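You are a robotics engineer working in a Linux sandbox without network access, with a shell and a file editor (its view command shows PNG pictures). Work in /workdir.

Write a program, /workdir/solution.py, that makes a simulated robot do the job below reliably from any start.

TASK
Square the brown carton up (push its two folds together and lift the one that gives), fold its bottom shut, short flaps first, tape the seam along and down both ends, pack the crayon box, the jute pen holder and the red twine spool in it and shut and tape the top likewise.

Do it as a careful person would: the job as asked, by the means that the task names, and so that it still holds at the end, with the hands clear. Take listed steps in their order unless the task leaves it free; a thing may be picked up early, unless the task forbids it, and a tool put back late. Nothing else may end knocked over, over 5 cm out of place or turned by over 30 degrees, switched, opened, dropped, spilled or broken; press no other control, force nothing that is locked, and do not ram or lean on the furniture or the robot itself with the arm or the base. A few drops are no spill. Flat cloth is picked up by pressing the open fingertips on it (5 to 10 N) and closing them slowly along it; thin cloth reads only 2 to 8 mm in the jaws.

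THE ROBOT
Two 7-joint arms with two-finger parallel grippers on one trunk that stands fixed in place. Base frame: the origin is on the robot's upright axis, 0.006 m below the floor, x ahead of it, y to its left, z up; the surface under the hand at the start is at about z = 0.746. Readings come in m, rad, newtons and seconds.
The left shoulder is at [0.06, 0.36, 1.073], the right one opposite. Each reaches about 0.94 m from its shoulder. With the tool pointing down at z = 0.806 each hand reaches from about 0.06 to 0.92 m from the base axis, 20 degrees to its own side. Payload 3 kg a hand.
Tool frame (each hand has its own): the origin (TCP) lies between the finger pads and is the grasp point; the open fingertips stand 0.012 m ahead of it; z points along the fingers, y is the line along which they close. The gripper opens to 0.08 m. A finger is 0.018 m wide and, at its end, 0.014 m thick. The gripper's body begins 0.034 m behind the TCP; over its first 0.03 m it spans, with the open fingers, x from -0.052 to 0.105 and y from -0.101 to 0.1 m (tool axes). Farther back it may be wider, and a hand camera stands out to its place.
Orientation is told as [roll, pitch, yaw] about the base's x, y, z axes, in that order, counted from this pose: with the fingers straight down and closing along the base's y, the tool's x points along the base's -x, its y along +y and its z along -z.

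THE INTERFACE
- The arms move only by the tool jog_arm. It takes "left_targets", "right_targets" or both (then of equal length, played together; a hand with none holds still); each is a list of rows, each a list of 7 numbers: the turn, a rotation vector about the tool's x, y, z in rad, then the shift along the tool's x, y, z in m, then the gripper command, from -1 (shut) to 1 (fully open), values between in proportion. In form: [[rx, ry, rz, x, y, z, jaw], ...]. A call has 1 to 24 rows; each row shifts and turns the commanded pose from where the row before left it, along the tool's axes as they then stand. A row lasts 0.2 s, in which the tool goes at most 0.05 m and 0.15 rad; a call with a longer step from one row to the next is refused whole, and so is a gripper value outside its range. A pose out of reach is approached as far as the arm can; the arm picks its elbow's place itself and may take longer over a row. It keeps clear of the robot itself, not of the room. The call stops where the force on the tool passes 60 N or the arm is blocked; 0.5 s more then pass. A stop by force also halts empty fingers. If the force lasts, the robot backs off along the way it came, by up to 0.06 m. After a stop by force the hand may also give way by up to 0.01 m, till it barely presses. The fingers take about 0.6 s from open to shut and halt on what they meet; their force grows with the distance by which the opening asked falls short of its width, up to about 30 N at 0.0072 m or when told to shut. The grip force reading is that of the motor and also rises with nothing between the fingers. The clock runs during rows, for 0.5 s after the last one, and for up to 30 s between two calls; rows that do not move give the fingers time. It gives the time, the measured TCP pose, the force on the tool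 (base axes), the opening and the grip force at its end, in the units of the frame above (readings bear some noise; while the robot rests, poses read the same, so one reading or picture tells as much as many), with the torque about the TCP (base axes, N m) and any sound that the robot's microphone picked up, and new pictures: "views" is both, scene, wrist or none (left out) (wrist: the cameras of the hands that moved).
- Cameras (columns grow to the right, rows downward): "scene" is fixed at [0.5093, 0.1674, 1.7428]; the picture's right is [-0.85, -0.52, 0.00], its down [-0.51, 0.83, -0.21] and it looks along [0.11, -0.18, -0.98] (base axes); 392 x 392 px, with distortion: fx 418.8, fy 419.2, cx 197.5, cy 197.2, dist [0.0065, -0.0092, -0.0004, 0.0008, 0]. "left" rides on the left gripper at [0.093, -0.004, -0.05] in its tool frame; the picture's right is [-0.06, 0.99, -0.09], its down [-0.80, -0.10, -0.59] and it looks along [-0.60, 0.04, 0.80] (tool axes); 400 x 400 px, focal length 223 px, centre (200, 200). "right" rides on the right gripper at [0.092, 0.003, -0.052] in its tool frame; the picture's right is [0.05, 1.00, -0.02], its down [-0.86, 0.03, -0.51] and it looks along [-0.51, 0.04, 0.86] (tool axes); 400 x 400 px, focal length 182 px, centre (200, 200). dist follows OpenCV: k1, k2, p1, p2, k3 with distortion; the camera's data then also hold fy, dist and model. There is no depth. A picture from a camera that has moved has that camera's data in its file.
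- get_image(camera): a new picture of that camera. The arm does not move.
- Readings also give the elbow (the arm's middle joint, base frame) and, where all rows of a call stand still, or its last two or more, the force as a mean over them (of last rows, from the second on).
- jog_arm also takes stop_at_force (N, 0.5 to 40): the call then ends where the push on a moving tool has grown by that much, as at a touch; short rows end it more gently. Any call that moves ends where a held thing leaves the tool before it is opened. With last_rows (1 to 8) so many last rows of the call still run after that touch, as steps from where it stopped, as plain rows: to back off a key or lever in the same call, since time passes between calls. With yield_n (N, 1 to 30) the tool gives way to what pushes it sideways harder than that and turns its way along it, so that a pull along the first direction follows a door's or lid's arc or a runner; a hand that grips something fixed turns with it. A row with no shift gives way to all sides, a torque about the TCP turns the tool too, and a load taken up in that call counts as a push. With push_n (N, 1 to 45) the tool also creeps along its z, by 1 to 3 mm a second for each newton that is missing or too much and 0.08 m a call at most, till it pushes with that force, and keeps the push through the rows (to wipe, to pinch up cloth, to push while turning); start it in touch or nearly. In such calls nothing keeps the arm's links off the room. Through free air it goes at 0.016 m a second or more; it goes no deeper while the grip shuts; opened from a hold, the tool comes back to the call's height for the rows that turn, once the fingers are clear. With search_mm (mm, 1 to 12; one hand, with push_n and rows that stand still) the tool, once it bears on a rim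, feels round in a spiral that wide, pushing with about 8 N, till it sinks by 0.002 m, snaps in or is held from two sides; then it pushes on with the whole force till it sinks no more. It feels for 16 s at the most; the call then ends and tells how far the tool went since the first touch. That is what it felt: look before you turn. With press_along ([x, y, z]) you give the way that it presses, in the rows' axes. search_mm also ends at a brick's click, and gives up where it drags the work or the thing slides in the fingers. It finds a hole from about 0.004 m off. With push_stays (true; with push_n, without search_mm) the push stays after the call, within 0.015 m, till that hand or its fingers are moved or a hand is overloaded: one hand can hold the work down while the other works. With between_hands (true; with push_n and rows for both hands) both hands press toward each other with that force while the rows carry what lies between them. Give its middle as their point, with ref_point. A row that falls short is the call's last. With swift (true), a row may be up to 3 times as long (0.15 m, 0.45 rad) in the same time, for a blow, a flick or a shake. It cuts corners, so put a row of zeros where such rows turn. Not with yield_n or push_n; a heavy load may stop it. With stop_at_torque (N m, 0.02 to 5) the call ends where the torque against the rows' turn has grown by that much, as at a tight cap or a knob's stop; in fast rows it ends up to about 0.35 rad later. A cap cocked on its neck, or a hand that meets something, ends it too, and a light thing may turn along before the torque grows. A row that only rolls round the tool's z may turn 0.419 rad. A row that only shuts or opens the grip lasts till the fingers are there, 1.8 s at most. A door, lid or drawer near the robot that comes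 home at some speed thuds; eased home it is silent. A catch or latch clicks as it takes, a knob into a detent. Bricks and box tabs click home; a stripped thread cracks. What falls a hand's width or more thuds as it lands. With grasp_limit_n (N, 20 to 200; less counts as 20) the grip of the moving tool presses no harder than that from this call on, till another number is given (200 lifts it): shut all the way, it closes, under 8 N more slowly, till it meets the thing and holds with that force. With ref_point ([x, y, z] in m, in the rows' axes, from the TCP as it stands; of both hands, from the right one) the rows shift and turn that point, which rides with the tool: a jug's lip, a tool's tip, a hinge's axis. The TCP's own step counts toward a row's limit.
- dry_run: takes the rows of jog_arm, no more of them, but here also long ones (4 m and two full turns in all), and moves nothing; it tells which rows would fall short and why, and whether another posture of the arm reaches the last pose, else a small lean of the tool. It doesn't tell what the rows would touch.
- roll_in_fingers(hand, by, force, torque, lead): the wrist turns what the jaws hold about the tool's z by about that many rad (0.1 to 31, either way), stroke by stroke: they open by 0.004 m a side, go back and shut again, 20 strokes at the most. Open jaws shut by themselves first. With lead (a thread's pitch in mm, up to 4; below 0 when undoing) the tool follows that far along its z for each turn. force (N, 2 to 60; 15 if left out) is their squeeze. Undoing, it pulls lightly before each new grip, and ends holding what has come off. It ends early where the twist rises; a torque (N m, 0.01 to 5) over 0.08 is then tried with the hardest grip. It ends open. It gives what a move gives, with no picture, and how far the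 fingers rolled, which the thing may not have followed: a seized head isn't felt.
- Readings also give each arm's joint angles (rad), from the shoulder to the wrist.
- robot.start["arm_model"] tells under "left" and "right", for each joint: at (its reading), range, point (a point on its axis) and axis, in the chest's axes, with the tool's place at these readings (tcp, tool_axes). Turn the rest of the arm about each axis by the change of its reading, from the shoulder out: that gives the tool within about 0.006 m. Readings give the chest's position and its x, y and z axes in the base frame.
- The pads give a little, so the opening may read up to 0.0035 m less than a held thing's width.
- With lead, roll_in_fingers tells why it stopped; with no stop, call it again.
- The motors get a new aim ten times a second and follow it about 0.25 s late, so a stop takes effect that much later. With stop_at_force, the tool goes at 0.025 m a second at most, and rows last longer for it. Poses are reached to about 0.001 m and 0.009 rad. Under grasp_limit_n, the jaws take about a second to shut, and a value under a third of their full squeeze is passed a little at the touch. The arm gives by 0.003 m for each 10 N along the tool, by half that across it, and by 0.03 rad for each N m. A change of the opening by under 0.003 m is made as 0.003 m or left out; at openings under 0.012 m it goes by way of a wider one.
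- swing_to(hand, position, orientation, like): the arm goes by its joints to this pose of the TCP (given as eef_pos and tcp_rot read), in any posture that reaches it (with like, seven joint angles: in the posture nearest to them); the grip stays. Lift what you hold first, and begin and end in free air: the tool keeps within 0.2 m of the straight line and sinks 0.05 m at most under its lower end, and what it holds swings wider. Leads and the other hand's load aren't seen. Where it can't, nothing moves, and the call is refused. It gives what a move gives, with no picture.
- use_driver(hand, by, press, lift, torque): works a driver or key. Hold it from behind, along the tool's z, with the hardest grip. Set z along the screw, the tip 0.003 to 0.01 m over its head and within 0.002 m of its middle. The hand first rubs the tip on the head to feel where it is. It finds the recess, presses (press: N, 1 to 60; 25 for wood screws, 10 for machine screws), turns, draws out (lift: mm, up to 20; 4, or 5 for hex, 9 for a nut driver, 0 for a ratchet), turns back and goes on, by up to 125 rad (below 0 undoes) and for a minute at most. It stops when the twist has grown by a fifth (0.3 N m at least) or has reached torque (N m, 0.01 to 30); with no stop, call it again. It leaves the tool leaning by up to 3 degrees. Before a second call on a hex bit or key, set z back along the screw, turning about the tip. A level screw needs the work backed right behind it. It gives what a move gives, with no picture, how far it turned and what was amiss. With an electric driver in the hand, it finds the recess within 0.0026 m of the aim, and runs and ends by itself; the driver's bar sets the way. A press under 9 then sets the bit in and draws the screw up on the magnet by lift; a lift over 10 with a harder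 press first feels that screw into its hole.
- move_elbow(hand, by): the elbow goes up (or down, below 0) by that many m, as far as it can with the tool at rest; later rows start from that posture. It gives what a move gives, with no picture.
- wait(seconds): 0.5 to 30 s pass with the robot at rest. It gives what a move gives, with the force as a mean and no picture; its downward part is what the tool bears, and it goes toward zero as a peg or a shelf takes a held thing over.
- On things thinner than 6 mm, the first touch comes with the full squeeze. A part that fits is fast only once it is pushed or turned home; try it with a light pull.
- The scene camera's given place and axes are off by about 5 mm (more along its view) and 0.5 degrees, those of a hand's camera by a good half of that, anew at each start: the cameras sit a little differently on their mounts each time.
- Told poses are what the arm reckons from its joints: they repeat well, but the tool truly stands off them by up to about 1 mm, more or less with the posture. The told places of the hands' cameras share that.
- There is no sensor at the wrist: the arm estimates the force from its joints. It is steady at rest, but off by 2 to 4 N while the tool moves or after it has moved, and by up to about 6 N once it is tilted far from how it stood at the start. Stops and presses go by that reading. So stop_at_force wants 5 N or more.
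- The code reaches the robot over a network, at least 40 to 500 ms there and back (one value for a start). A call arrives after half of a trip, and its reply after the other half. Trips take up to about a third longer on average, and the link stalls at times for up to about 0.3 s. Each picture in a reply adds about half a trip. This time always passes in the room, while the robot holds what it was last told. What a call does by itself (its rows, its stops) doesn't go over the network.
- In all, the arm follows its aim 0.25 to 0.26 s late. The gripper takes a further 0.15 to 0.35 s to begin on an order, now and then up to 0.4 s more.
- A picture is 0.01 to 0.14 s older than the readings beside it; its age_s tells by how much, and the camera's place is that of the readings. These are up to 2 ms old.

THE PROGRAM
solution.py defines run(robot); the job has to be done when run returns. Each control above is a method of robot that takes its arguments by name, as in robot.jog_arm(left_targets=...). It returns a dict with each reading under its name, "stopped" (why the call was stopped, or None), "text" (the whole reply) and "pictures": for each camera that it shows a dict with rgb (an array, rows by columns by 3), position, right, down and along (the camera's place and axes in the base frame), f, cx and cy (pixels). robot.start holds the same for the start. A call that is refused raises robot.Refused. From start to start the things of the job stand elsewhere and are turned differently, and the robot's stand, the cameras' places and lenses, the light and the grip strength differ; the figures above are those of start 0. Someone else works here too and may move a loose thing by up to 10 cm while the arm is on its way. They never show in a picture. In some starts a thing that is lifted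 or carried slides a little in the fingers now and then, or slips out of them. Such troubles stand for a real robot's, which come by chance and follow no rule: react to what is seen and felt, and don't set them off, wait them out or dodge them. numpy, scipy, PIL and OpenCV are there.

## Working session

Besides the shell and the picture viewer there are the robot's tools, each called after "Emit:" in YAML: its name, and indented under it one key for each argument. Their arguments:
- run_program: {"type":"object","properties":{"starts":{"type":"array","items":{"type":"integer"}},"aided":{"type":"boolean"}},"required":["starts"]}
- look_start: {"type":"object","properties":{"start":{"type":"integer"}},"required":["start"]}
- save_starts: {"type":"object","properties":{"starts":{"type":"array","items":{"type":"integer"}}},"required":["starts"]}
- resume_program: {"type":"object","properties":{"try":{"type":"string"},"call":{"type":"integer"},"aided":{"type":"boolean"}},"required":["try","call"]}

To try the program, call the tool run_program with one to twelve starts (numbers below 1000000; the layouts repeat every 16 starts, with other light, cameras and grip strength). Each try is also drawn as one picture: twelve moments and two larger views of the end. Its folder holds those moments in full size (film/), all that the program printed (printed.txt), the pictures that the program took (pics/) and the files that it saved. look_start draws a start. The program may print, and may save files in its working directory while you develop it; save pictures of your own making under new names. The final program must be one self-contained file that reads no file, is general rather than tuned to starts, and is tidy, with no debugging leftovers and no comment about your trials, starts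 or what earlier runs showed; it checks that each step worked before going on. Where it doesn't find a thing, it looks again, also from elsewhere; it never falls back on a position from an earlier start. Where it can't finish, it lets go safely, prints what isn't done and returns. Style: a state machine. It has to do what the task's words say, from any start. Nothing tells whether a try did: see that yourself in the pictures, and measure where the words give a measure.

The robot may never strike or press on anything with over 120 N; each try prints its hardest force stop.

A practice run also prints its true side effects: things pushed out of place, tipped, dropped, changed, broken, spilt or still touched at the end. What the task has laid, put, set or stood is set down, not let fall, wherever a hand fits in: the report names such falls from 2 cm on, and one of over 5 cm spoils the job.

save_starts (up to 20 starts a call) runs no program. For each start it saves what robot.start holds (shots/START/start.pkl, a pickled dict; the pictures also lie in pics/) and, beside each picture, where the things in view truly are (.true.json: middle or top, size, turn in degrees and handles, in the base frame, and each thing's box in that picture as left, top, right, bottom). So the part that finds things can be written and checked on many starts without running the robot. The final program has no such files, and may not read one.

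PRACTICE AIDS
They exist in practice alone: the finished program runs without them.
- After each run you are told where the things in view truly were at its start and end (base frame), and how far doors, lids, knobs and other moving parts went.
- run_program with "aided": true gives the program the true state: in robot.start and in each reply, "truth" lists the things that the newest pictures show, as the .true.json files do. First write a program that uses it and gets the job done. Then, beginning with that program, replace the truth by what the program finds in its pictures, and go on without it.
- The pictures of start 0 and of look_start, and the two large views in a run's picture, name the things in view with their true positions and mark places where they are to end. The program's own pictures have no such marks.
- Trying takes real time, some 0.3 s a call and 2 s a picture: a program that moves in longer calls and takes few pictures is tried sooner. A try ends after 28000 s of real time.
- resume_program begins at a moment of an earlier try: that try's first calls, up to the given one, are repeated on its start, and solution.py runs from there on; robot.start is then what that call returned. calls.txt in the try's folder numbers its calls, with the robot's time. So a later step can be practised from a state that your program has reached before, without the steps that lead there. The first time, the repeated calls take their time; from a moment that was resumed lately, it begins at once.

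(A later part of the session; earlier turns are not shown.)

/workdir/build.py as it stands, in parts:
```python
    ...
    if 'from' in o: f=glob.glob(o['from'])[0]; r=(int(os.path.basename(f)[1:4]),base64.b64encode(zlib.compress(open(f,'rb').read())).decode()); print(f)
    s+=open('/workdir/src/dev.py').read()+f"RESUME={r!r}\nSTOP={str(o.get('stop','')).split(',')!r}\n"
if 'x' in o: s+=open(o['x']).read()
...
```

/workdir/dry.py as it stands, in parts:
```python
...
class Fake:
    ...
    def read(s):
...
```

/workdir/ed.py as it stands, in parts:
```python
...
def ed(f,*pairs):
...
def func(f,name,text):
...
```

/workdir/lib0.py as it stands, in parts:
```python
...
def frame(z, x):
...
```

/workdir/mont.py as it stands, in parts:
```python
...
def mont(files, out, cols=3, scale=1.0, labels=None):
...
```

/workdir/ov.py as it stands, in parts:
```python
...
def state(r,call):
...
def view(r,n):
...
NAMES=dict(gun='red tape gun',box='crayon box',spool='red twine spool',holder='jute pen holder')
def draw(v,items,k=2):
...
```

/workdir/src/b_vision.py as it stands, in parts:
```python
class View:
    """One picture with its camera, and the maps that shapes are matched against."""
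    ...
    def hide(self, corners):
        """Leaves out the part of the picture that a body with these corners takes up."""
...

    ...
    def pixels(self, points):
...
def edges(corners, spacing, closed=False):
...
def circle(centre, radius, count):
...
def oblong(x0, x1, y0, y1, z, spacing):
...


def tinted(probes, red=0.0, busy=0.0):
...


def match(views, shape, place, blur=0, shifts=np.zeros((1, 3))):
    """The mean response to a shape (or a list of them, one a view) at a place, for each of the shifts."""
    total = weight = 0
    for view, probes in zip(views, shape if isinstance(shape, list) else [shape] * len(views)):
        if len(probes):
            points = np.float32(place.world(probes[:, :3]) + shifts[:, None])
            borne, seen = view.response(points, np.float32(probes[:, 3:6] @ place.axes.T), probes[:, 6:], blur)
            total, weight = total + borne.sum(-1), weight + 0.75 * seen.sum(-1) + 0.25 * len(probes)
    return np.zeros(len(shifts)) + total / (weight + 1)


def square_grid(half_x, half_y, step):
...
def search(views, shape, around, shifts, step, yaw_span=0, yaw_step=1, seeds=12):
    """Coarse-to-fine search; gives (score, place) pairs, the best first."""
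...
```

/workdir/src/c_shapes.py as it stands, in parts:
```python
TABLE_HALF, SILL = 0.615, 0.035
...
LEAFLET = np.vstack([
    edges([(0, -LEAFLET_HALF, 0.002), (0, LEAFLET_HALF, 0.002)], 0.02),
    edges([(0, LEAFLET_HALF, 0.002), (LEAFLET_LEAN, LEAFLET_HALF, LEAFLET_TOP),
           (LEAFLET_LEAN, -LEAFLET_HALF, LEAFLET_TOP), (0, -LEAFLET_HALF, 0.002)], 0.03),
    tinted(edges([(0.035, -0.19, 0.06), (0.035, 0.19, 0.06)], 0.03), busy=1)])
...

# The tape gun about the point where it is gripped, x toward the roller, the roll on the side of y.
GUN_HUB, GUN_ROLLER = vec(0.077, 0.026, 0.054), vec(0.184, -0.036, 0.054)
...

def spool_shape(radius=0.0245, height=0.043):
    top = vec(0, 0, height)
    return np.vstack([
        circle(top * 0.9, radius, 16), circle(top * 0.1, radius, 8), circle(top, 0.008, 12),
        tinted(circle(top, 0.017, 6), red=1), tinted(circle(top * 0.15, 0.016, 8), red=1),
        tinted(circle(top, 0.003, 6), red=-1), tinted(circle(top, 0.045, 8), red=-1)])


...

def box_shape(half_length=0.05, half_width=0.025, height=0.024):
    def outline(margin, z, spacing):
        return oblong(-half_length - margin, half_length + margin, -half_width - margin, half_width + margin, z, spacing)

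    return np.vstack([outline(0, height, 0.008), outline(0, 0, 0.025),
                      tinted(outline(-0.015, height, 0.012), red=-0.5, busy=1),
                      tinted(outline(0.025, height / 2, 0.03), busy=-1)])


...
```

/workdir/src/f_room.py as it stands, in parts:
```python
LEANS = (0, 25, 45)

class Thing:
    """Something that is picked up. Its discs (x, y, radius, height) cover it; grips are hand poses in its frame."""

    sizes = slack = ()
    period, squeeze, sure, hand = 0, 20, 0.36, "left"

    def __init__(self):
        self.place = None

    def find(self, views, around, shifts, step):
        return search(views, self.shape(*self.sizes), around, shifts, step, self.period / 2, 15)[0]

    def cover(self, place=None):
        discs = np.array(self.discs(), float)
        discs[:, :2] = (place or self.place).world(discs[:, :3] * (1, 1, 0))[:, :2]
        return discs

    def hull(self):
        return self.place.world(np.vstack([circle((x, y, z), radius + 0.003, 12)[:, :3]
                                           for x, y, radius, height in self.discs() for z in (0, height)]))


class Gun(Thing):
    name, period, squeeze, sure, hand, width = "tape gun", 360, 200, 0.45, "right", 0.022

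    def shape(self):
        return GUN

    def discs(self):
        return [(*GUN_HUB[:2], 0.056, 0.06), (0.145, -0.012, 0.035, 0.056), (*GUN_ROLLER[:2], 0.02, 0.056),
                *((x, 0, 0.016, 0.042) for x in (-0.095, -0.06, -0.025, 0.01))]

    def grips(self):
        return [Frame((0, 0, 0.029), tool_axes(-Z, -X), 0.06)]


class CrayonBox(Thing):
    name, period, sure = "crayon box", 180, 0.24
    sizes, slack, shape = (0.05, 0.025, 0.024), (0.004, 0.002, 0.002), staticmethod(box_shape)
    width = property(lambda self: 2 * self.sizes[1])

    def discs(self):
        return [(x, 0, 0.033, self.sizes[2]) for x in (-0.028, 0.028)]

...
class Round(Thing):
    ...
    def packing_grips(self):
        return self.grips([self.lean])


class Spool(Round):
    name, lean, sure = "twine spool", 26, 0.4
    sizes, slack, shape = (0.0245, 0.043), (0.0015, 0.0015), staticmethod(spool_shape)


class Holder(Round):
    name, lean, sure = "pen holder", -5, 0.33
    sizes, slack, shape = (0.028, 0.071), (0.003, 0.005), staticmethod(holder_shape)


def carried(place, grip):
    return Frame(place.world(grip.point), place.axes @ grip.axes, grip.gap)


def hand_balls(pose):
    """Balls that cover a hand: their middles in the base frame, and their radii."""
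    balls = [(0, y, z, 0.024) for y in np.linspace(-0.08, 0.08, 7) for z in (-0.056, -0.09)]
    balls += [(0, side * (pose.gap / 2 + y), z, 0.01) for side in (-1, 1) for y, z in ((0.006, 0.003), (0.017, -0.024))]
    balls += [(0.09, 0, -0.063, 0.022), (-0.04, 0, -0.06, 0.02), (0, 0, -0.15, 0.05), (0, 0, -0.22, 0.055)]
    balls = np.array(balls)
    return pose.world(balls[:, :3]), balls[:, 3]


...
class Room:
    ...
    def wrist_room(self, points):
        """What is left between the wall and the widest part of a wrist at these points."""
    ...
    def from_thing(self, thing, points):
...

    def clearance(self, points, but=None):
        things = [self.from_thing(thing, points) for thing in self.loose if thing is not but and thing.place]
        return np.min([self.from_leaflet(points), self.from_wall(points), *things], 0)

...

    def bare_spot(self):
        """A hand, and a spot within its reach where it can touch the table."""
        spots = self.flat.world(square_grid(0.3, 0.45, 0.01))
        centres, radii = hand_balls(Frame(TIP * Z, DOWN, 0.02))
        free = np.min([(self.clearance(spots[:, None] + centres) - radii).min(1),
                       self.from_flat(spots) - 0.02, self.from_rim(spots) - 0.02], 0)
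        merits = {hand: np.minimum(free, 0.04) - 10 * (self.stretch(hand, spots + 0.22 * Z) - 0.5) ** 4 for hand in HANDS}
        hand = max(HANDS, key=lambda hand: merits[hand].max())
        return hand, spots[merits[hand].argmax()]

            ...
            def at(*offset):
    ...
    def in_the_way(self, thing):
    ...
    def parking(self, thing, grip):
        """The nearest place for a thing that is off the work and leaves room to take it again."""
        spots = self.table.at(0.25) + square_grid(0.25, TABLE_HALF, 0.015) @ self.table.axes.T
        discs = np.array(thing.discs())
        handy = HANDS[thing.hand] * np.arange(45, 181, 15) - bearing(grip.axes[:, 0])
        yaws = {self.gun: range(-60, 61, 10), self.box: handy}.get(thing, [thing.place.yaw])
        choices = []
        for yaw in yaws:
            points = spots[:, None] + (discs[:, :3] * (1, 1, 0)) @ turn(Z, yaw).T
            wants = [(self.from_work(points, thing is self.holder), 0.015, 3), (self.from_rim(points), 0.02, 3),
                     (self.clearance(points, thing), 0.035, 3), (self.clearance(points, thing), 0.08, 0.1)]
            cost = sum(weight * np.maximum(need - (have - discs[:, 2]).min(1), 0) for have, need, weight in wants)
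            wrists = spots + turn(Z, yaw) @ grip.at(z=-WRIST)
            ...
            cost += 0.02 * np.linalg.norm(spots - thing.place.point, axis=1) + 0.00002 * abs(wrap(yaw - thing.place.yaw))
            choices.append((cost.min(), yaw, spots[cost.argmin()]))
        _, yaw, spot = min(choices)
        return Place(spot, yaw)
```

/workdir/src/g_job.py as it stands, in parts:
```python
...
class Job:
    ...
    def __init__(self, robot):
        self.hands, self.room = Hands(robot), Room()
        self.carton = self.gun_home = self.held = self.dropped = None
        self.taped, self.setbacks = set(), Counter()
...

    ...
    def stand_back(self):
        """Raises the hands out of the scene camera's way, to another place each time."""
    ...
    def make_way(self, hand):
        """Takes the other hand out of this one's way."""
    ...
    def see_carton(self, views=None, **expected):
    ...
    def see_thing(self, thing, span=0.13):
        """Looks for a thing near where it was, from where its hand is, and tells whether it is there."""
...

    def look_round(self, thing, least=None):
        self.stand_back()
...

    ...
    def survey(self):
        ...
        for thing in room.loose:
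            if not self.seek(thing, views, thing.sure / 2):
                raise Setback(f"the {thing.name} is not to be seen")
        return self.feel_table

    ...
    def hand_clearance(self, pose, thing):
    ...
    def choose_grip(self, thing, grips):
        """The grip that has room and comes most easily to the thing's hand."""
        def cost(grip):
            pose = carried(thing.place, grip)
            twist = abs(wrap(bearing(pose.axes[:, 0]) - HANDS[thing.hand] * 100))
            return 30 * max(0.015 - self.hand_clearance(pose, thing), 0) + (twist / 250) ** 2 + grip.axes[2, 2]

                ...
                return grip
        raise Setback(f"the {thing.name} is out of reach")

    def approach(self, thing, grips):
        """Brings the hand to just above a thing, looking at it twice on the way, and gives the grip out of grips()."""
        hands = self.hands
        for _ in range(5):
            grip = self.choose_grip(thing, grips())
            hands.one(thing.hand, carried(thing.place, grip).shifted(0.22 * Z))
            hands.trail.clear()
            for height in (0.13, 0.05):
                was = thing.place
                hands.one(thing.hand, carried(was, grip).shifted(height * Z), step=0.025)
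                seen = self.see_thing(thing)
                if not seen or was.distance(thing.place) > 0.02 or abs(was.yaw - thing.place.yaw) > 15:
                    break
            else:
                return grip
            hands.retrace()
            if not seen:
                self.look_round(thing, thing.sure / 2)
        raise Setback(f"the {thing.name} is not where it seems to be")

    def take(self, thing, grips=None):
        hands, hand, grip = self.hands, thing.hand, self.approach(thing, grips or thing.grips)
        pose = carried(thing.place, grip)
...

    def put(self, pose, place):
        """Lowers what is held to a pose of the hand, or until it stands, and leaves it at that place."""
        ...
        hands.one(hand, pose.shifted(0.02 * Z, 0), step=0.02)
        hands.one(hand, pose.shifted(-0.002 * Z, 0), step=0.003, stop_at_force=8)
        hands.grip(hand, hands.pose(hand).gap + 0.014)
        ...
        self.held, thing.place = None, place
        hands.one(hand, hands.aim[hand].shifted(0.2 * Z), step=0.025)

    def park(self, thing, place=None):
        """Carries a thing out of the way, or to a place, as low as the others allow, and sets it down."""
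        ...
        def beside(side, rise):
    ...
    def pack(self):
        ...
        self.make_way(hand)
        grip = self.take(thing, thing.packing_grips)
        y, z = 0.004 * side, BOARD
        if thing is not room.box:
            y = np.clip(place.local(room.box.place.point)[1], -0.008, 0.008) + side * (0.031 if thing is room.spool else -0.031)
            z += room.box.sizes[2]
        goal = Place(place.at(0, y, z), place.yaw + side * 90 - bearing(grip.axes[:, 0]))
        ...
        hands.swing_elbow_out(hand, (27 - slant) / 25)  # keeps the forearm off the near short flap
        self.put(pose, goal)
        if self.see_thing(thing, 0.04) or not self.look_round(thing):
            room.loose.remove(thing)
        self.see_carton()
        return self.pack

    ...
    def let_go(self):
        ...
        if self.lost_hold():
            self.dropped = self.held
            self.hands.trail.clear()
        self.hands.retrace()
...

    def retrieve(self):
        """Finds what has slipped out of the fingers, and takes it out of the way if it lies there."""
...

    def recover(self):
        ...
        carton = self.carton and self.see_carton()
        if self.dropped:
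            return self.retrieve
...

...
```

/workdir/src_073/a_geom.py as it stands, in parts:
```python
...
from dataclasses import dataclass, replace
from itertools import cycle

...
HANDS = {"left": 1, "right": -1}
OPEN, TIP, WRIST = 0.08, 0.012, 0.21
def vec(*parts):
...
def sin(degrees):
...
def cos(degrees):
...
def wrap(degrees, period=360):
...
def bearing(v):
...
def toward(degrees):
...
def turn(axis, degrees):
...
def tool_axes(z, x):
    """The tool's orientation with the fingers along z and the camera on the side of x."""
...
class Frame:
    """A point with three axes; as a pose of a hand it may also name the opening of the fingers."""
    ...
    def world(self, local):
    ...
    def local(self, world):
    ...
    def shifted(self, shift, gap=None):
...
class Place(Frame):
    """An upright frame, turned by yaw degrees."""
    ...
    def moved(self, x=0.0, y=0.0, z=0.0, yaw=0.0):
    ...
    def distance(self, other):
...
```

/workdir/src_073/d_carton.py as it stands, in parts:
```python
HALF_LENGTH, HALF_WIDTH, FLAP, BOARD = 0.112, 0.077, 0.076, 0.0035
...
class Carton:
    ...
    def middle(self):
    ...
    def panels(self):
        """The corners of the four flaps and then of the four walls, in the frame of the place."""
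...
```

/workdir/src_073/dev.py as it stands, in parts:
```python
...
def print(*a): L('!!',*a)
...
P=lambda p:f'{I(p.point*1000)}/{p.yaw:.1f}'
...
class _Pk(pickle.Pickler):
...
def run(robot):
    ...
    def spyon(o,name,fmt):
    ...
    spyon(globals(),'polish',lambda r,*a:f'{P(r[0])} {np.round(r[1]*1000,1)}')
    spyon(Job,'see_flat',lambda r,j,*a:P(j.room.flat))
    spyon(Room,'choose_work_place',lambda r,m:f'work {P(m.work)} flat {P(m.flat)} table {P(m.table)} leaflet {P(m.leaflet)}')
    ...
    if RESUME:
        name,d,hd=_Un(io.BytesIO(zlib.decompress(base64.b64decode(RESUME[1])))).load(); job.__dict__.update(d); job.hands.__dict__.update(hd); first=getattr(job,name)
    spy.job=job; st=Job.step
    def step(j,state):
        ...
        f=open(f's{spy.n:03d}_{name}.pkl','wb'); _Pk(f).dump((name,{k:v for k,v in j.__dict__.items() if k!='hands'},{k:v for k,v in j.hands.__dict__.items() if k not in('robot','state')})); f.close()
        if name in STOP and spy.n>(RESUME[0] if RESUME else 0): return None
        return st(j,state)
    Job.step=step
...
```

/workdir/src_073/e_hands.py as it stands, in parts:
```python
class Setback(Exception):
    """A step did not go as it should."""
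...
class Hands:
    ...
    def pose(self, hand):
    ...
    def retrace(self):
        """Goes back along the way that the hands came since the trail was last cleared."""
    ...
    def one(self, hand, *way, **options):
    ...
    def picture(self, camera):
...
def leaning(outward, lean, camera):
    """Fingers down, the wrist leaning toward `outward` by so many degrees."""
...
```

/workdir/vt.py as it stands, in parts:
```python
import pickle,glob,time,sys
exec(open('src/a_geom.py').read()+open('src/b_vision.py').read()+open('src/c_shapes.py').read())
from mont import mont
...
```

View /workdir/v/a.png

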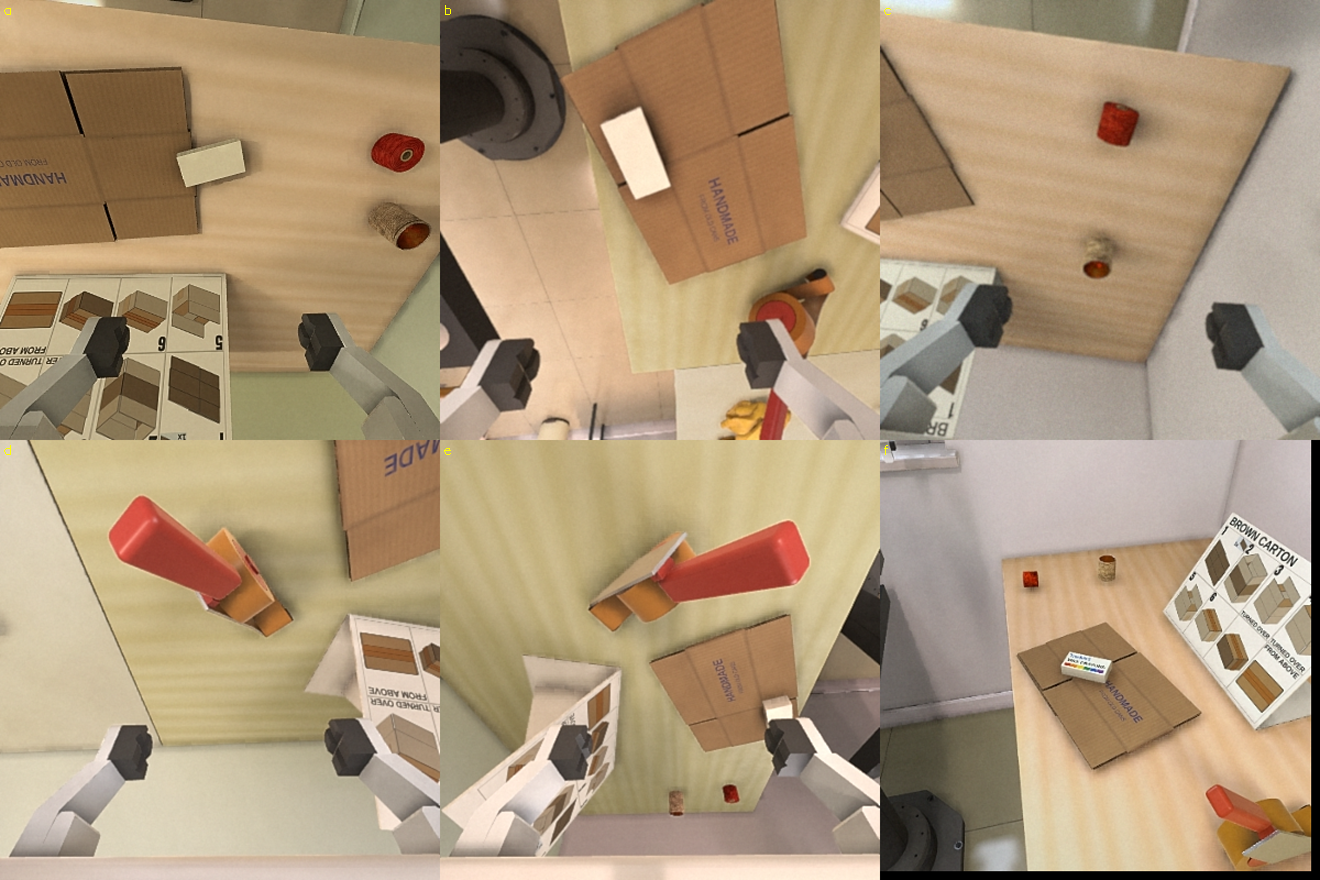

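```bash
cd /workdir && python3 - <<'EOF'
from ed import *
ed('b_vision.py',('''def match(views''','''def posed(probes, frame):
    return np.hstack([frame.world(probes[:, :3]), probes[:, 3:6] @ frame.axes.T, probes[:, 6:]])


def match(views'''))
s=open('src/c_shapes.py').read()
a=s.index('# The tape gun about'); b=s.index('def spool_shape')
s=s[:a]+'''# The tape gun about the point where it is gripped: x toward the roller, the roll on the side of y, its plate below.
GUN_HUB, GUN_ROLLER = vec(0.077, 0.026, 0.054), vec(0.184, -0.036, 0.054)
GUN_PLATE = edges([(0.185, -0.032, 0), (0.177, -0.044, 0), (0.008, -0.016, 0), (0.005, 0.038, 0), (0.104, 0.039, 0)], 0.015, True)
GUN_HANDLE = tinted(edges([(-0.1, 0, 0.034), (0.015, 0, 0.034)], 0.012), red=1)
GUN_SURROUND = tinted(edges([(-0.01, 0.04, 0.03), (-0.13, 0.04, 0.03), (-0.13, -0.04, 0.03), (0.02, -0.04, 0.03)], 0.04), red=-1)
GUN = np.vstack([
    circle(GUN_HUB, 0.037, 18), circle(GUN_HUB, 0.053, 12), circle(GUN_ROLLER, 0.01, 4), tinted(circle(GUN_HUB, 0.025, 8), red=1),
    oblong(-0.109, 0.02, -0.011, 0.011, 0.036, 0.015), GUN_HANDLE, GUN_SURROUND])
GUN_FROM_BELOW = np.vstack([
    GUN_PLATE, tinted(edges([(0.02, 0, 0), (0.13, 0, 0)], 0.02), red=-1, busy=-1),
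    oblong(-0.109, 0, -0.011, 0.011, 0.026, 0.015), GUN_HANDLE[:-2], GUN_SURROUND])
GUN_EDGEWISE = np.vstack([
    GUN_PLATE[::2], circle(GUN_HUB, 0.053, 12), GUN_HANDLE,
    edges([(0.01, 0, 0.012), (-0.109, 0, 0.012), (-0.109, 0, 0.046), (0.01, 0, 0.046)], 0.015),
    tinted(edges([(-0.03, 0, -0.01), (-0.135, 0, -0.01), (-0.135, 0, 0.068), (-0.03, 0, 0.068)], 0.03), red=-1)])


'''+s[b:]
s=s.replace('''def box_shape(''','''def lying_shape(radius, height, red):
    """A spool (red) or a holder (not so) as seen from the side of its x."""
    def outline(margin, spacing):
        y, z = radius + margin, height + margin
        return edges([(0, -y, -margin), (0, y, -margin), (0, y, z), (0, -y, z)], spacing, closed=True)

    rims = np.vstack([circle((0, 0, z), radius, 16) for z in (0, height)])
    return np.vstack([rims[rims[:, 0] > 0.001], *(edges([(0, y, 0), (0, y, height)], 0.006) for y in (-radius, radius)),
                      tinted(outline(-0.012, 0.01), red=1.5 * red - 0.5, busy=1 - red), tinted(outline(0.014, 0.025), -1, -1),
                      tinted(circle((0, 0, height - 0.003), 0.012, 4), red=1)])


def box_shape(''')
open('src/c_shapes.py','w').write(s)

ed('f_room.py',('''    def hull(self):''','''    def tumbles(self):
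        """The other ways in which it may lie after a fall."""
        return []

    def hull(self):'''),
('''class Gun(Thing):''','''class Tumbled(Thing):
    """A thing that lies on a wrong side. Tipped over the y axis of its place by `swing` degrees, it falls back on its foot."""

    period = 360

    def __init__(self, thing, shape, grips, width, swing, sure):
        super().__init__()
        self.name, self.hand, self.width, self.swing, self.sure = thing.name, thing.hand, width, swing, sure
        self.shape, self.grips = lambda: shape, lambda: grips


def on_side(shape, middle, height, spin=0):
    """A shape laid on its side with its foot toward x, and spun about its middle, which comes to that height."""
    axes = turn(Y, -90) @ turn(Z, spin)
    return posed(shape, Frame(height * Z - axes @ (*middle[:2], 0), axes))


class Gun(Thing):'''),
('''        return [Frame((0, 0, 0.029), tool_axes(-Z, -X), 0.06)]
''','''        return [Frame((0, 0, 0.029), tool_axes(-Z, -X), 0.06)]

    def tumbles(self):
        by_handle = [Frame((-0.088, 0, 0.022), tool_axes(-Z, end * X), 0.06) for end in (-1, 1)]
        yield Tumbled(self, posed(GUN_FROM_BELOW, Frame(0.058 * Z, turn(X, 180))), by_handle, self.width, 180, 0.4)
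        for spin, lean in ((68, -31), (139, 40), (-83, 0)):
            point = (-0.028, 0.036 * sin(lean), 0.056 + 0.036 * cos(lean))
            by_roll = [Frame(point, leaning(Y, lean, end * Y), OPEN) for end in (-1, 1)]
            yield Tumbled(self, on_side(GUN_EDGEWISE, GUN_HUB, 0.056, spin), by_roll, 0.054, 45, 0.3)
'''),
('''        return self.grips([self.lean])
''','''        return self.grips([self.lean])

    def tumbles(self):
        radius, height = self.sizes
        grips = [Frame((-0.6 * height, 0, radius), leaning(-X, 45, X), OPEN)]
        yield Tumbled(self, on_side(lying_shape(radius, height, self.red), (0, 0), radius), grips, self.width, 70, 0.28)
'''),
('name, lean, sure = "twine spool", 26, 0.4','name, lean, sure, red = "twine spool", 26, 0.4, True'),
('name, lean, sure = "pen holder", -5, 0.33','name, lean, sure, red = "pen holder", -5, 0.33, False'))
EOF
cat > t.py <<'EOF'
from ov import *
ims=[]
for r,k,ns,far in (('076_start17','box',(90,92),75),('076_start20','box',(90,92),75),('076_start29','box',(91,93),76),('076_start29','spool',(81,83),76),('076_start17','spool',(80,82),75),('076_start20','spool',(80,82),75),('076_start17','holder',(85,87),75),('076_start29','holder',(86,88),76),
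   ('076_start17','gun',(95,97),75),('076_start20','gun',(95,97),75),('076_start29','gun',(96,98),76),('075_start25','gun',(160,),0),('075_start25','gun',(162,),0),('071_start25','gun',(164,),162),('070_start25','gun',(179,),177)):
    room=state(r,160 if '25' in r else 14)['room']; th=getattr(room,k); o=f'{r[4:]} {k}'
    for ns in (ns,(far,far+1,far+2))[:1+(far>0)]:
        V=[view(r,n) for n in ns]; t=V[-1].T[NAMES[k]]; pl=Place((*t['centre'][:2],room.table.point[2]))
        st=.016 if k=='gun' else .012
        R=[(*f.find(V,pl,square_grid(.13,.13,st),st),f) for f in (th,*th.tumbles())]; s,p,f=max(R,key=lambda x:x[0])
        o+=f" | t{t.get('tilt')} y{t['yaw']:.0f} "+' '.join(f'{x[0]:.2f}' for x in R)+f' {np.int32(1000*p.local(pl.point)[:2])}/{p.yaw:.0f}'
        if f is not th and len(ns)<3 and len(ims)<6:
            im=draw(V[0],[(f.shape(*f.sizes),p)]); c=np.clip(np.int32(V[0].pixels(pl.point[None]+.05*Z)[0]*2),200,600); ims.append(im[c[1]-200:c[1]+200,c[0]-200:c[0]+200])
    print(o)
mont(ims,'v/a.png',3,1,list('abcdef'))
EOF
python3 t.py
```

```text
start17 box | t175 y-75 0.31 [0 0]/-75 | t175 y-75 0.17 [-2 -3]/-74
start20 box | t178 y109 0.21 [3 1]/-69 | t178 y109 0.25 [ 1 -3]/-70
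start29 box | t2 y-37 0.38 [ 2 -1]/-37 | t2 y-37 0.21 [0 7]/-40
start29 spool | t90 y76 0.26 0.46 [-22   0]/167 | t90 y76 0.18 0.33 [-23  -3]/171
start17 spool | t0 y-142 0.60 0.34 [0 0]/0 | t0 y-142 0.28 0.27 [3 0]/0
start20 spool | t0 y15 0.56 0.35 [1 0]/0 | t0 y15 0.37 0.29 [-2  0]/0
start17 holder | t0 y96 0.52 0.25 [ 0 -1]/0 | t0 y96 0.26 0.17 [ -6 -15]/0
start29 holder | t0 y104 0.40 0.22 [ 0 -2]/0 | t0 y104 0.16 0.15 [12  1]/0
start17 gun | t0 y-34 0.67 0.32 0.32 0.21 0.32 [41 17]/-34 | t0 y-34 0.51 0.18 0.29 0.24 0.29 [40 12]/-33
start20 gun | t90 y37 0.17 0.14 0.14 0.41 0.16 [-29 -19]/-54 | t90 y37 0.18 0.11 0.18 0.33 0.17 [-25 -16]/-54
start29 gun | t90 y0 0.22 0.14 0.20 0.43 0.18 [-27 -17]/-89 | t90 y0 0.11 0.11 0.13 0.21 0.11 [-19  -7]/-87
start25 gun | t176 y-157 0.30 0.40 0.40 0.31 0.27 [ 42 -16]/-158
start25 gun | t176 y-157 0.16 0.34 0.18 0.17 0.22 [ 38 -17]/-157
start25 gun | t175 y-157 0.29 0.40 0.34 0.32 0.28 [ 44 -18]/-158 | t175 y-157 0.18 0.30 0.23 0.15 0.20 [ 40 -21]/-158
start25 gun | t90 y167 0.28 0.28 0.36 0.32 0.31 [-23 -38]/75 | t90 y167 0.15 0.15 0.18 0.18 0.18 [-24 124]/-70
```

View /workdir/v/a.png

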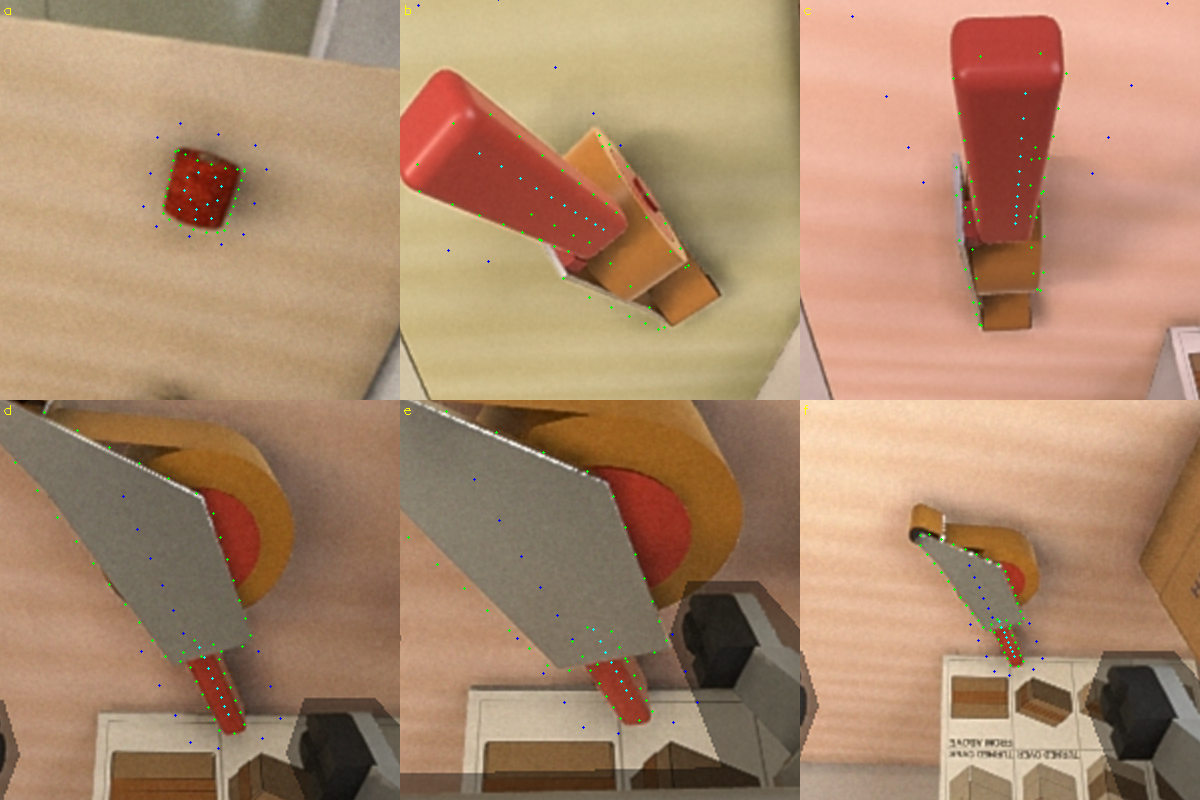

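```bash
cd /workdir && cat > t2.py <<'EOF'
from ov import *
for r,ns in (('076_start20',(95,97)),('076_start29',(96,98))):
    room=state(r,14)['room']; V=[view(r,n) for n in ns]; t=V[-1].T[NAMES['gun']]; pl=Place((*t['centre'][:2],room.table.point[2]),t['yaw']-90).moved(.029,.018)
    R=[]
    for spin in (133,135,137,139,141,143):
      for z0 in (.004,.008,.012,.016):
        for z1 in (.036,.04,.044,.048):
            sh=on_side(np.vstack([GUN_PLATE,circle(GUN_HUB,.053,16),edges([(0.01,0,z0),(-.109,0,z0),(-.109,0,z1),(.01,0,z1)],.015)]),GUN_HUB,.056,spin)
            s,p=search(V,sh,pl,square_grid(.008,.016,.004),.004,4,2,2)[0]; R.append((round(s,3),spin,z0,z1,list(np.int32(1000*pl.local(p.point)[:2]))))
    print(sorted(R)[::-1][:4])
EOF
python3 t2.py | sed 's/np\.[a-z0-9]*//g'
```

```text
[((0.377), 141, 0.012, 0.044, [(0), (-4)]), ((0.37), 143, 0.012, 0.044, [(0), (-8)]), ((0.369), 141, 0.012, 0.048, [(0), (-4)]), ((0.367), 141, 0.016, 0.048, [(1), (-3)])]
[((0.424), 141, 0.016, 0.048, [(0), (-3)]), ((0.418), 141, 0.012, 0.044, [(0), (-1)]), ((0.414), 143, 0.016, 0.048, [(0), (-6)]), ((0.412), 141, 0.008, 0.044, [(0), (0)])]
```

```bash
cd /workdir && python3 - <<'EOF'
from ed import *
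s=open('src/c_shapes.py').read()
a=s.index('GUN_HANDLE = '); b=s.index('def spool_shape')
s=s[:a]+'''GUN_HANDLE = np.vstack([
    edges([(0.02, 0.011, 0.036), (-0.109, 0.011, 0.036), (-0.109, -0.011, 0.036), (0.02, -0.011, 0.036)], 0.015),
    tinted(edges([(-0.1, 0, 0.036), (0.015, 0, 0.036)], 0.012), red=1),
    tinted(edges([(-0.01, 0.04, 0.03), (-0.13, 0.04, 0.03), (-0.13, -0.04, 0.03), (0.02, -0.04, 0.03)], 0.04), red=-1)])
GUN = np.vstack([circle(GUN_HUB, 0.037, 18), circle(GUN_HUB, 0.053, 12), circle(GUN_ROLLER, 0.01, 4),
                 tinted(circle(GUN_HUB, 0.025, 8), red=1), GUN_HANDLE])
GUN_FROM_BELOW = np.vstack([
    GUN_PLATE, tinted(oblong(0.02, 0.12, -0.012, 0.022, 0, 0.02), red=-1, busy=-1),
    *(circle((*GUN_HUB[:2], 0.004), radius, 24)[2:11] for radius in (0.037, 0.053)),
    tinted(circle((*GUN_HUB[:2], 0.004), 0.027, 36)[6:13], red=1),
    posed(GUN_HANDLE[GUN_HANDLE[:, 0] < 0], Frame(-0.01 * Z, np.eye(3)))])
GUN_EDGEWISE = np.vstack([
    GUN_PLATE, circle(GUN_HUB, 0.053, 16), edges([(0.01, 0, 0.012), (-0.109, 0, 0.012), (-0.109, 0, 0.045), (0.01, 0, 0.045)], 0.012),
    tinted(edges([(0, 0, 0.018), (-0.1, 0, 0.018), (-0.1, 0, 0.039), (0, 0, 0.039)], 0.014), red=1),
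    tinted(edges([(-0.03, 0, -0.01), (-0.135, 0, -0.01), (-0.135, 0, 0.068), (-0.03, 0, 0.068)], 0.02), red=-1)])


'''+s[b:]
open('src/c_shapes.py','w').write(s)

s=open('src/f_room.py').read()
a=s.index('class Thing:'); b=s.index('def carried')
s=s[:a]+'''class Thing:
    """Something that is picked up. Its discs (x, y, radius, height) cover it; grips are hand poses in its frame."""

    sizes = slack = ()
    period, squeeze, sure, hand, place = 0, 20, 0.27, "left", None

    def find(self, views, around, shifts, step):
        return search(views, self.shape(*self.sizes), around, shifts, step, self.period / 2, 15)[0]

    def cover(self):
        discs = np.array(self.discs(), float)
        discs[:, :2] = self.place.world(discs[:, :3] * (1, 1, 0))[:, :2]
        return discs

    def hull(self):
        return self.place.world(np.vstack([circle((x, y, z), radius + 0.003, 12)[:, :3]
                                           for x, y, radius, height in self.discs() for z in (0, height)]))

    def working_grips(self):
        return self.grips()

    def tumbles(self):
        """The thing in the other ways in which it may lie after a fall."""
        return []


class Gun(Thing):
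    name, period, squeeze, sure, hand, width = "tape gun", 360, 200, 0.45, "right", 0.022

    def shape(self):
        return GUN

    def discs(self):
        return [(*GUN_HUB[:2], 0.056, 0.06), (0.145, -0.012, 0.035, 0.056), (*GUN_ROLLER[:2], 0.02, 0.056),
                *((x, 0, 0.016, 0.042) for x in (-0.095, -0.06, -0.025, 0.01))]

    def grips(self):
        return [Frame((0, 0, 0.029), tool_axes(-Z, -X), 0.06)]

    def tumbles(self):
        yield FlippedGun()
        for spin, side in ((68, -99), (141, -99), (-83, 83)):
            by_roll = [Frame(vec(*GUN_HUB[:2], 0.028) + 0.036 * toward(side), tool_axes(-toward(side), toward(side + quarter)), OPEN)
                       for quarter in (-90, 90)]
            yield Toppled(self, GUN_EDGEWISE, spin, by_roll, 0.054, 45)


class CrayonBox(Thing):
    name, period, sure = "crayon box", 180, 0.22
    sizes, slack, shape = (0.05, 0.025, 0.024), (0.004, 0.002, 0.002), staticmethod(box_shape)
    width = property(lambda self: 2 * self.sizes[1])

    def discs(self):
        return [(x, 0, 0.033, self.sizes[2]) for x in (-0.028, 0.028)]

    def grips(self, leans=LEANS, off_middle=0.0, depth=0.004):
        return [Frame((end * off_middle, 0, self.sizes[2] - depth), leaning(-end * X, lean, end * X), self.width + 0.022)
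                for end in (1, -1) for lean in leans]

    def working_grips(self):
        """Near either end and leaning back over the box, as the hand has to lean to get down into the carton."""
        return self.grips([10], 0.033, 0)


class Round(Thing):
    width = property(lambda self: 2 * self.sizes[0])

    def discs(self):
        return [(0, 0, *self.sizes)]

    def grips(self, leans=LEANS):
        return [Frame((0, 0, self.sizes[1] - 0.01), leaning(-toward(yaw), lean, toward(yaw)), min(self.width + 0.022, OPEN))
                for yaw in range(0, 360, 15) for lean in leans]

    def working_grips(self):
        return self.grips([self.lean])

    def tumbles(self):
        grip = Frame((0, 0, self.sizes[1] - 0.014), leaning(X, 45, X), OPEN)
        yield Toppled(self, lying_shape(*self.sizes, self.red), 0, [grip], self.width, 20)


class Spool(Round):
    name, lean, sure, red = "twine spool", 26, 0.4, True
    sizes, slack, shape = (0.0245, 0.043), (0.0015, 0.0015), staticmethod(spool_shape)


class Holder(Round):
    name, lean, sure, red = "pen holder", -5, 0.33, False
    sizes, slack, shape = (0.028, 0.071), (0.003, 0.005), staticmethod(holder_shape)


class Toppled(Thing):
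    """A thing that lies on the rim of its first disc, spun about it by so many degrees."""

    period = 360

    def __init__(self, thing, shape, spin, grips, width, askew):
        self.name, self.hand, self.squeeze, self.width, self.askew = thing.name, thing.hand, thing.squeeze, width, askew
        x, y, self.radius, _ = thing.discs()[0]
        self.middle, axes = vec(x, y, 0), turn(Y, -90) @ turn(Z, spin)
        self.lie = Frame(self.radius * Z - axes @ self.middle, axes)
        self.own_shape, self.own_grips = shape, grips

    def shape(self):
        return posed(self.own_shape, self.lie)

    def grips(self):
        return [carried(self.lie, grip) for grip in self.own_grips]

    def ways(self, grip):
        """The hand's way up from here, and down to where the thing is let go: askew, but so that it sinks on its foot."""
        axes = self.lie.axes.T @ grip.axes
        onward = toward(bearing(axes[:, 2]))
        rim, tilt = self.middle + self.radius * onward, turn(np.cross(Z, onward), self.askew)
        last = Frame(rim + tilt @ (self.lie.local(grip.point) - rim), tilt @ axes, 0)
        return [grip.shifted(0.1 * Z, 0)], [last.shifted(0.12 * Z), last]


class FlippedGun(Thing):
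    """The tape gun with its plate up."""

    name, period, hand, width = Gun.name, Gun.period, Gun.hand, Gun.width

    def shape(self):
        return posed(GUN_FROM_BELOW, Frame(0.058 * Z, turn(X, 180)))

    def grips(self):
        return [Frame((-0.088, 0, 0.023), tool_axes(-Z, end * X), 0.06) for end in (-1, 1)]

    def ways(self, grip):
        """Held lightly by the end of its handle, it swings between the fingers: up to hang, and down on its other side."""
        length = GUN_ROLLER[0] - grip.point[0]

        def raised(angle, axes):
            return Frame((GUN_ROLLER[0] - length * cos(angle), 0, 0.029 * cos(angle) + (length + 0.012) * sin(angle)), axes, 0)

        up = [raised(angle, grip.axes) for angle in range(10, 91, 10)]
        down = [raised(angle, turn(Y, -angle / 3) @ turn(Z, 180) @ grip.axes) for angle in range(80, -1, -10)]
        return [*up, up[-1].shifted(0.03 * Z)], [down[0].shifted(0.03 * Z), *down]


'''+s[b:]
open('src/f_room.py','w').write(s)
ed('f_room.py',('''    def clearance(self, points, but=None):
        things = [self.from_thing(thing, points) for thing in self.loose if thing is not but and thing.place]
''','''    def others(self, thing):
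        return [other for other in self.loose if other.name != thing.name and other.place]

    def clearance(self, points, but):
        things = [self.from_thing(thing, points) for thing in self.others(but)]
'''),('''        handy = HANDS[thing.hand] * np.arange(45, 181, 15) - bearing(grip.axes[:, 0])
        yaws = {self.gun: range(-60, 61, 10), self.box: handy}.get(thing, [thing.place.yaw])
        choices = []
        for yaw in yaws:
''','''        yaws = range(-60, 61, 10) if thing is self.gun else thing.place.yaw + np.arange(0, 360, 15)
        choices = []
        for yaw in yaws:
'''),('''            choices.append((cost.min(), yaw, spots[cost.argmin()]))
        _, yaw, spot''','''            cost += 0.001 * max(twist(thing.hand, turn(Z, yaw) @ grip.axes) - (120 if thing is self.gun else 80), 0)
            choices.append((cost.min(), yaw, spots[cost.argmin()]))
        _, yaw, spot'''),
('''def hand_balls(pose):''','''def twist(hand, axes):
    """By how many degrees a hand that points down is turned from where it is most at ease."""
    return abs(wrap(bearing(axes[:, 0]) - HANDS[hand] * 110))


def hand_balls(pose):'''),
('''    def bare_spot(self):''','''    def nearer_hand(self, point):
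        return min(HANDS, key=lambda hand: self.stretch(hand, point))

    def lookout(self, hand, point):
        """The spot nearest to a point that a hand reaches above all that stands on the table."""
        spots = self.table.moved(0.25, z=0.31).world(square_grid(0.25, TABLE_HALF, 0.02))
        stretch = self.stretch(hand, spots + WRIST * Z)
        spots = spots[(self.wrist_room(spots) > 0.02) & (stretch > 0.38) & (stretch < 0.72)]
        return spots[np.linalg.norm(spots - point, axis=1).argmin()]

    def bare_spot(self):'''))

ed('g_job.py',('self.held = self.dropped = None','self.held = self.lost = None'),
('''            twist = abs(wrap(bearing(pose.axes[:, 0]) - HANDS[thing.hand] * 100))
            return 30 * max(0.015 - self.hand_clearance(pose, thing), 0) + (twist / 250) ** 2 + grip.axes[2, 2]''',
'''            return 30 * max(0.015 - self.hand_clearance(pose, thing), 0) + (twist(thing.hand, pose.axes) / 250) ** 2 + grip.axes[2, 2]'''),
('''"""The grip that has room and comes most easily to the thing's hand."""''','''"""The grip, if any, that has room and comes most easily to the thing's hand."""'''),
('''        raise Setback(f"the {thing.name} is out of reach")\n''','        return None\n'),
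('''            if not self.seek(thing, views, thing.sure / 2):
                raise''','''            score, thing.place, _ = self.seek([thing], views, beside=room.from_flat)
            if score < thing.sure / 2:
                raise'''),
('thing.packing_grips','thing.working_grips'),
('''    def put(self, pose, place):''','''    def put(self, pose, place, deeper=0.002):'''),
('pose.shifted(-0.002 * Z, 0), step=0.003','pose.shifted(-deeper * Z, 0), step=0.003'),
('''        hands.one(hand, hands.aim[hand].shifted(0.2 * Z), step=0.025)''','''        out = hands.aim[hand].shifted(-0.08 * abs(pose.axes[2, 1]) * pose.axes[:, 2])  # from under it, if a finger is there
        hands.one(hand, out, out.shifted(0.2 * Z), step=0.025)'''),
('''+ side * (0.031 if thing is room.spool else -0.031)''','''
            y += HANDS[room.spool.hand] * (0.031 if thing is room.spool else -0.031)'''),
('''        self.put(pose, goal)
        if self.see_thing(thing, 0.04) or not self.look_round(thing):
            room.loose.remove(thing)
        self.see_carton()
''','''        self.put(pose, goal, z - 0.0015)
        if not self.see_thing(thing, 0.04):
            self.lost = thing
            return self.recover
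        room.loose.remove(thing)
        self.see_carton()
'''),
('''            self.dropped = self.held
''','''            self.lost = self.lost or self.held
            self.lost.place = Place((*self.hands.pose(self.held.hand).point[:2], self.room.table.point[2]))
'''),('if self.dropped:','if self.lost:'))
s=open('src/g_job.py').read().replace('0.008, 0.008) \n','0.008, 0.008)\n'); open('src/g_job.py','w').write(s)
func('g_job.py','seek','''
    def seek(self, forms, views, near=None, beside=None):
        """The score, place and form of the best match on the table, near a place or else where beside(spots) > 0."""
        room, step = self.room, 0.024 if forms[0] is self.room.gun else 0.012
        bodies = [room.leaflet.world(LEAFLET[:, :3]), *(thing.hull() for thing in room.others(forms[0]))]
        for view, body in product(views, bodies + ([self.carton.hull()] if self.carton else [])):
            view.hide(body)
        middle = near or room.table.moved(0.28)
        shifts = square_grid(0.17, 0.17, step) if near else square_grid(0.29, TABLE_HALF, step)
        free = room.clearance(middle.world(shifts), forms[0]) > 0.015
        if beside:
            free &= beside(middle.world(shifts)) > 0
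        return max(((*form.find(views, middle, shifts[free], step), form) for form in forms), key=lambda found: found[0])
''')
func('g_job.py','look_round','''
    def look_down(self, place):
        """Two views of a place from the nearer hand, turned two ways."""
        hand = self.room.nearer_hand(place.point)
        self.make_way(hand)
        for camera in (HANDS[hand] * Y, -X):
            self.hands.one(hand, Frame(self.room.lookout(hand, place.point), tool_axes(-Z, camera), OPEN))
            yield self.hands.view(hand)

    def hunt(self, thing):
        """Looks for a thing where it was last and then all over the table, and gives it as it lies, if it is found."""
        forms, tried = [thing, *thing.tumbles()], []
        place = Place((*thing.place.point[:2], self.room.table.point[2]))
        for _ in range(4):
            if tried:
                self.stand_back()
                views = [View(self.hands.picture("scene")), *map(self.hands.view, HANDS)]
                place = self.seek(forms, views, beside=lambda spots: np.linalg.norm(spots[:, None] - tried, axis=2).min(1) - 0.06)[1]
            tried.append(place.point)
            score, place, form = self.seek(forms, list(self.look_down(place)), near=place)
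            self.hands.trail.clear()
            if score > form.sure:
                thing.place = form.place = place
                return form
        return None
''')
func('g_job.py','approach','''
    def approach(self, thing, grips):
        """Brings the hand to just above a thing, looking at it twice on the way, and gives the grip out of grips()."""
        hands, seen = self.hands, True
        for _ in range(4):
            grip = seen and self.choose_grip(thing, grips())
            if not grip:
                break
            hands.one(thing.hand, carried(thing.place, grip).shifted(0.22 * Z))
            hands.trail.clear()
            for height in (0.13, 0.05):
                was = thing.place
                hands.one(thing.hand, carried(was, grip).shifted(height * Z), step=0.025)
                seen = self.see_thing(thing)
                if not seen or was.distance(thing.place) > 0.02 or abs(wrap(was.yaw - thing.place.yaw)) > 15:
                    break
            else:
                return grip
            hands.retrace()
        self.lost = self.lost or thing
        raise Setback(f"the {thing.name} is " + ("out of reach" if seen else "not where it was seen"))
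''')
func('g_job.py','retrieve','''
    def set_right(self, thing, form):
        """Takes a tumbled thing to a free place and lets it down on its foot."""
        up, down = form.ways(self.take(form))
        place = self.room.parking(thing, down[-1])
        way = [carried(form.place, pose) for pose in up] + [carried(place, pose) for pose in down]
        for part in (way[:len(up)], way[len(up):-1]):
            self.hands.one(form.hand, *part, step=0.02, spin=0.1)
        self.put(way[-1], place)

    def retrieve(self):
        """Finds a thing that has slipped out or been moved, and sets it where it can be taken and is out of the way."""
        room, thing = self.room, self.lost
        form = self.hunt(thing)
        if form is None:
            if thing is room.gun or not (self.carton and self.carton.catches(thing.place.point)):
                raise Setback(f"the {thing.name} is not to be seen")
            room.loose.remove(thing)
        else:
            if thing is not room.gun and room.stretch(thing.hand, thing.place.at(z=0.3)) > 0.78:
                thing.hand = form.hand = room.nearer_hand(thing.place.point)
            self.make_way(thing.hand)
            if form is not thing:
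                self.set_right(thing, form)
                return self.retrieve
            if room.in_the_way(thing) or not self.choose_grip(thing, thing.working_grips()):
                self.park(thing)
        self.lost = None
        return self.recover
''')
func('d_carton.py','holds','''
    def hull(self):
        return self.place.world(self.panels().reshape(-1, 3))

    def catches(self, point):
        """Whether what falls at this point goes into the carton, maybe down a spread flap."""
        return self.upright and (np.abs(self.place.local(point)[:2]) < (HALF_LENGTH, HALF_WIDTH + 0.06)).all()
''')
ed('a_geom.py',('import cycle','import cycle, product'))
s=open('src/dev.py').read().replace("job.__dict__.update(d);","d['lost']=d.get('lost') or d.pop('dropped',None); job.__dict__.update(d);").replace("    spyon(Job,'see_flat'","    spyon(Job,'hunt',lambda r,j,*a:r and f'{type(r).__name__} {P(r.place)}')\n    spyon(Job,'see_flat'"); open('src/dev.py','w').write(s)
EOF
python3 t.py; bash dryall.sh 0 2 7 8 12 | cut -c1-250
```

```text
start17 box | t175 y-75 0.31 [0 0]/-75 | t175 y-75 0.17 [-2 -3]/-74
start20 box | t178 y109 0.21 [3 1]/-69 | t178 y109 0.25 [ 1 -3]/-70
start29 box | t2 y-37 0.38 [ 2 -1]/-37 | t2 y-37 0.21 [0 7]/-40
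start29 spool | t90 y76 0.26 0.46 [-22   0]/167 | t90 y76 0.18 0.33 [-23  -3]/171
start17 spool | t0 y-142 0.60 0.34 [0 0]/0 | t0 y-142 0.28 0.27 [3 0]/0
start20 spool | t0 y15 0.56 0.35 [1 0]/0 | t0 y15 0.37 0.29 [-2  0]/0
start17 holder | t0 y96 0.52 0.25 [ 0 -1]/0 | t0 y96 0.26 0.17 [ -6 -15]/0
start29 holder | t0 y104 0.40 0.22 [ 0 -2]/0 | t0 y104 0.16 0.15 [12  1]/0
start17 gun | t0 y-34 0.67 0.21 0.26 0.20 0.21 [41 17]/-34 | t0 y-34 0.50 0.15 0.26 0.26 0.26 [40 11]/-34
start20 gun | t90 y37 0.17 0.11 0.13 0.43 0.18 [-28 -14]/-53 | t90 y37 0.19 0.09 0.18 0.32 0.14 [-26  -9]/-54
start29 gun | t90 y0 0.22 0.14 0.19 0.45 0.18 [-27 -12]/-89 | t90 y0 0.11 0.08 0.16 0.20 0.10 [-24 -18]/-89
start25 gun | t176 y-157 0.30 0.40 0.33 0.25 0.24 [ 38 -17]/-157
start25 gun | t176 y-157 0.16 0.35 0.16 0.18 0.18 [ 38 -17]/-157
start25 gun | t175 y-157 0.29 0.39 0.27 0.21 0.22 [ 40 -20]/-157 | t175 y-157 0.19 0.32 0.17 0.12 0.15 [ 39 -22]/-158
start25 gun | t90 y167 0.28 0.23 0.37 0.27 0.31 [-25 -39]/76 | t90 y167 0.16 0.09 0.17 0.13 0.17 [-26 123]/-68

# 0Traceback (most recent call last):
 File "/workdir/dry.py", line 104, in <module>
 for r in sys.argv[1].split(','): go(r,*map(eval,sys.argv[2:]))
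 ~~^^^^^^^^^^^^^^^^^^^^^^^^^^^
 File "/workdir/dry.py", line 94, in go
 try: st=st()
 ~~^^
 File "<string>", line 1057, in feel_table
 File "<string>", line 860, in bare_spot
TypeError: Room.clearance() missing 1 required positional argument: 'but'

# 2Traceback (most recent call last):
 File "/workdir/dry.py", line 104, in <module>
 for r in sys.argv[1].split(','): go(r,*map(eval,sys.argv[2:]))
 ~~^^^^^^^^^^^^^^^^^^^^^^^^^^^
 File "/workdir/dry.py", line 94, in go
 try: st=st()
 ~~^^
 File "<string>", line 1057, in feel_table
 File "<string>", line 860, in bare_spot
TypeError: Room.clearance() missing 1 required positional argument: 'but'

# 7Traceback (most recent call last):
 File "/workdir/dry.py", line 104, in <module>
 for r in sys.argv[1].split(','): go(r,*map(eval,sys.argv[2:]))
 ~~^^^^^^^^^^^^^^^^^^^^^^^^^^^
 File "/workdir/dry.py", line 94, in go
 try: st=st()
 ~~^^
 File "<string>", line 1057, in feel_table
 File "<string>", line 860, in bare_spot
TypeError: Room.clearance() missing 1 required positional argument: 'but'

# 8Traceback (most recent call last):
 File "/workdir/dry.py", line 104, in <module>
 for r in sys.argv[1].split(','): go(r,*map(eval,sys.argv[2:]))
 ~~^^^^^^^^^^^^^^^^^^^^^^^^^^^
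 File "/workdir/dry.py", line 94, in go
 try: st=st()
 ~~^^
 File "<string>", line 1057, in feel_table
 File "<string>", line 860, in bare_spot
TypeError: Room.clearance() missing 1 required positional argument: 'but'

# 12Traceback (most recent call last):
 File "/workdir/dry.py", line 104, in <module>
 for r in sys.argv[1].split(','): go(r,*map(eval,sys.argv[2:]))
 ~~^^^^^^^^^^^^^^^^^^^^^^^^^^^
 File "/workdir/dry.py", line 94, in go
 try: st=st()
 ~~^^
 File "<string>", line 1057, in feel_table
 File "<string>", line 860, in bare_spot
TypeError: Room.clearance() missing 1 required positional argument: 'but'
```

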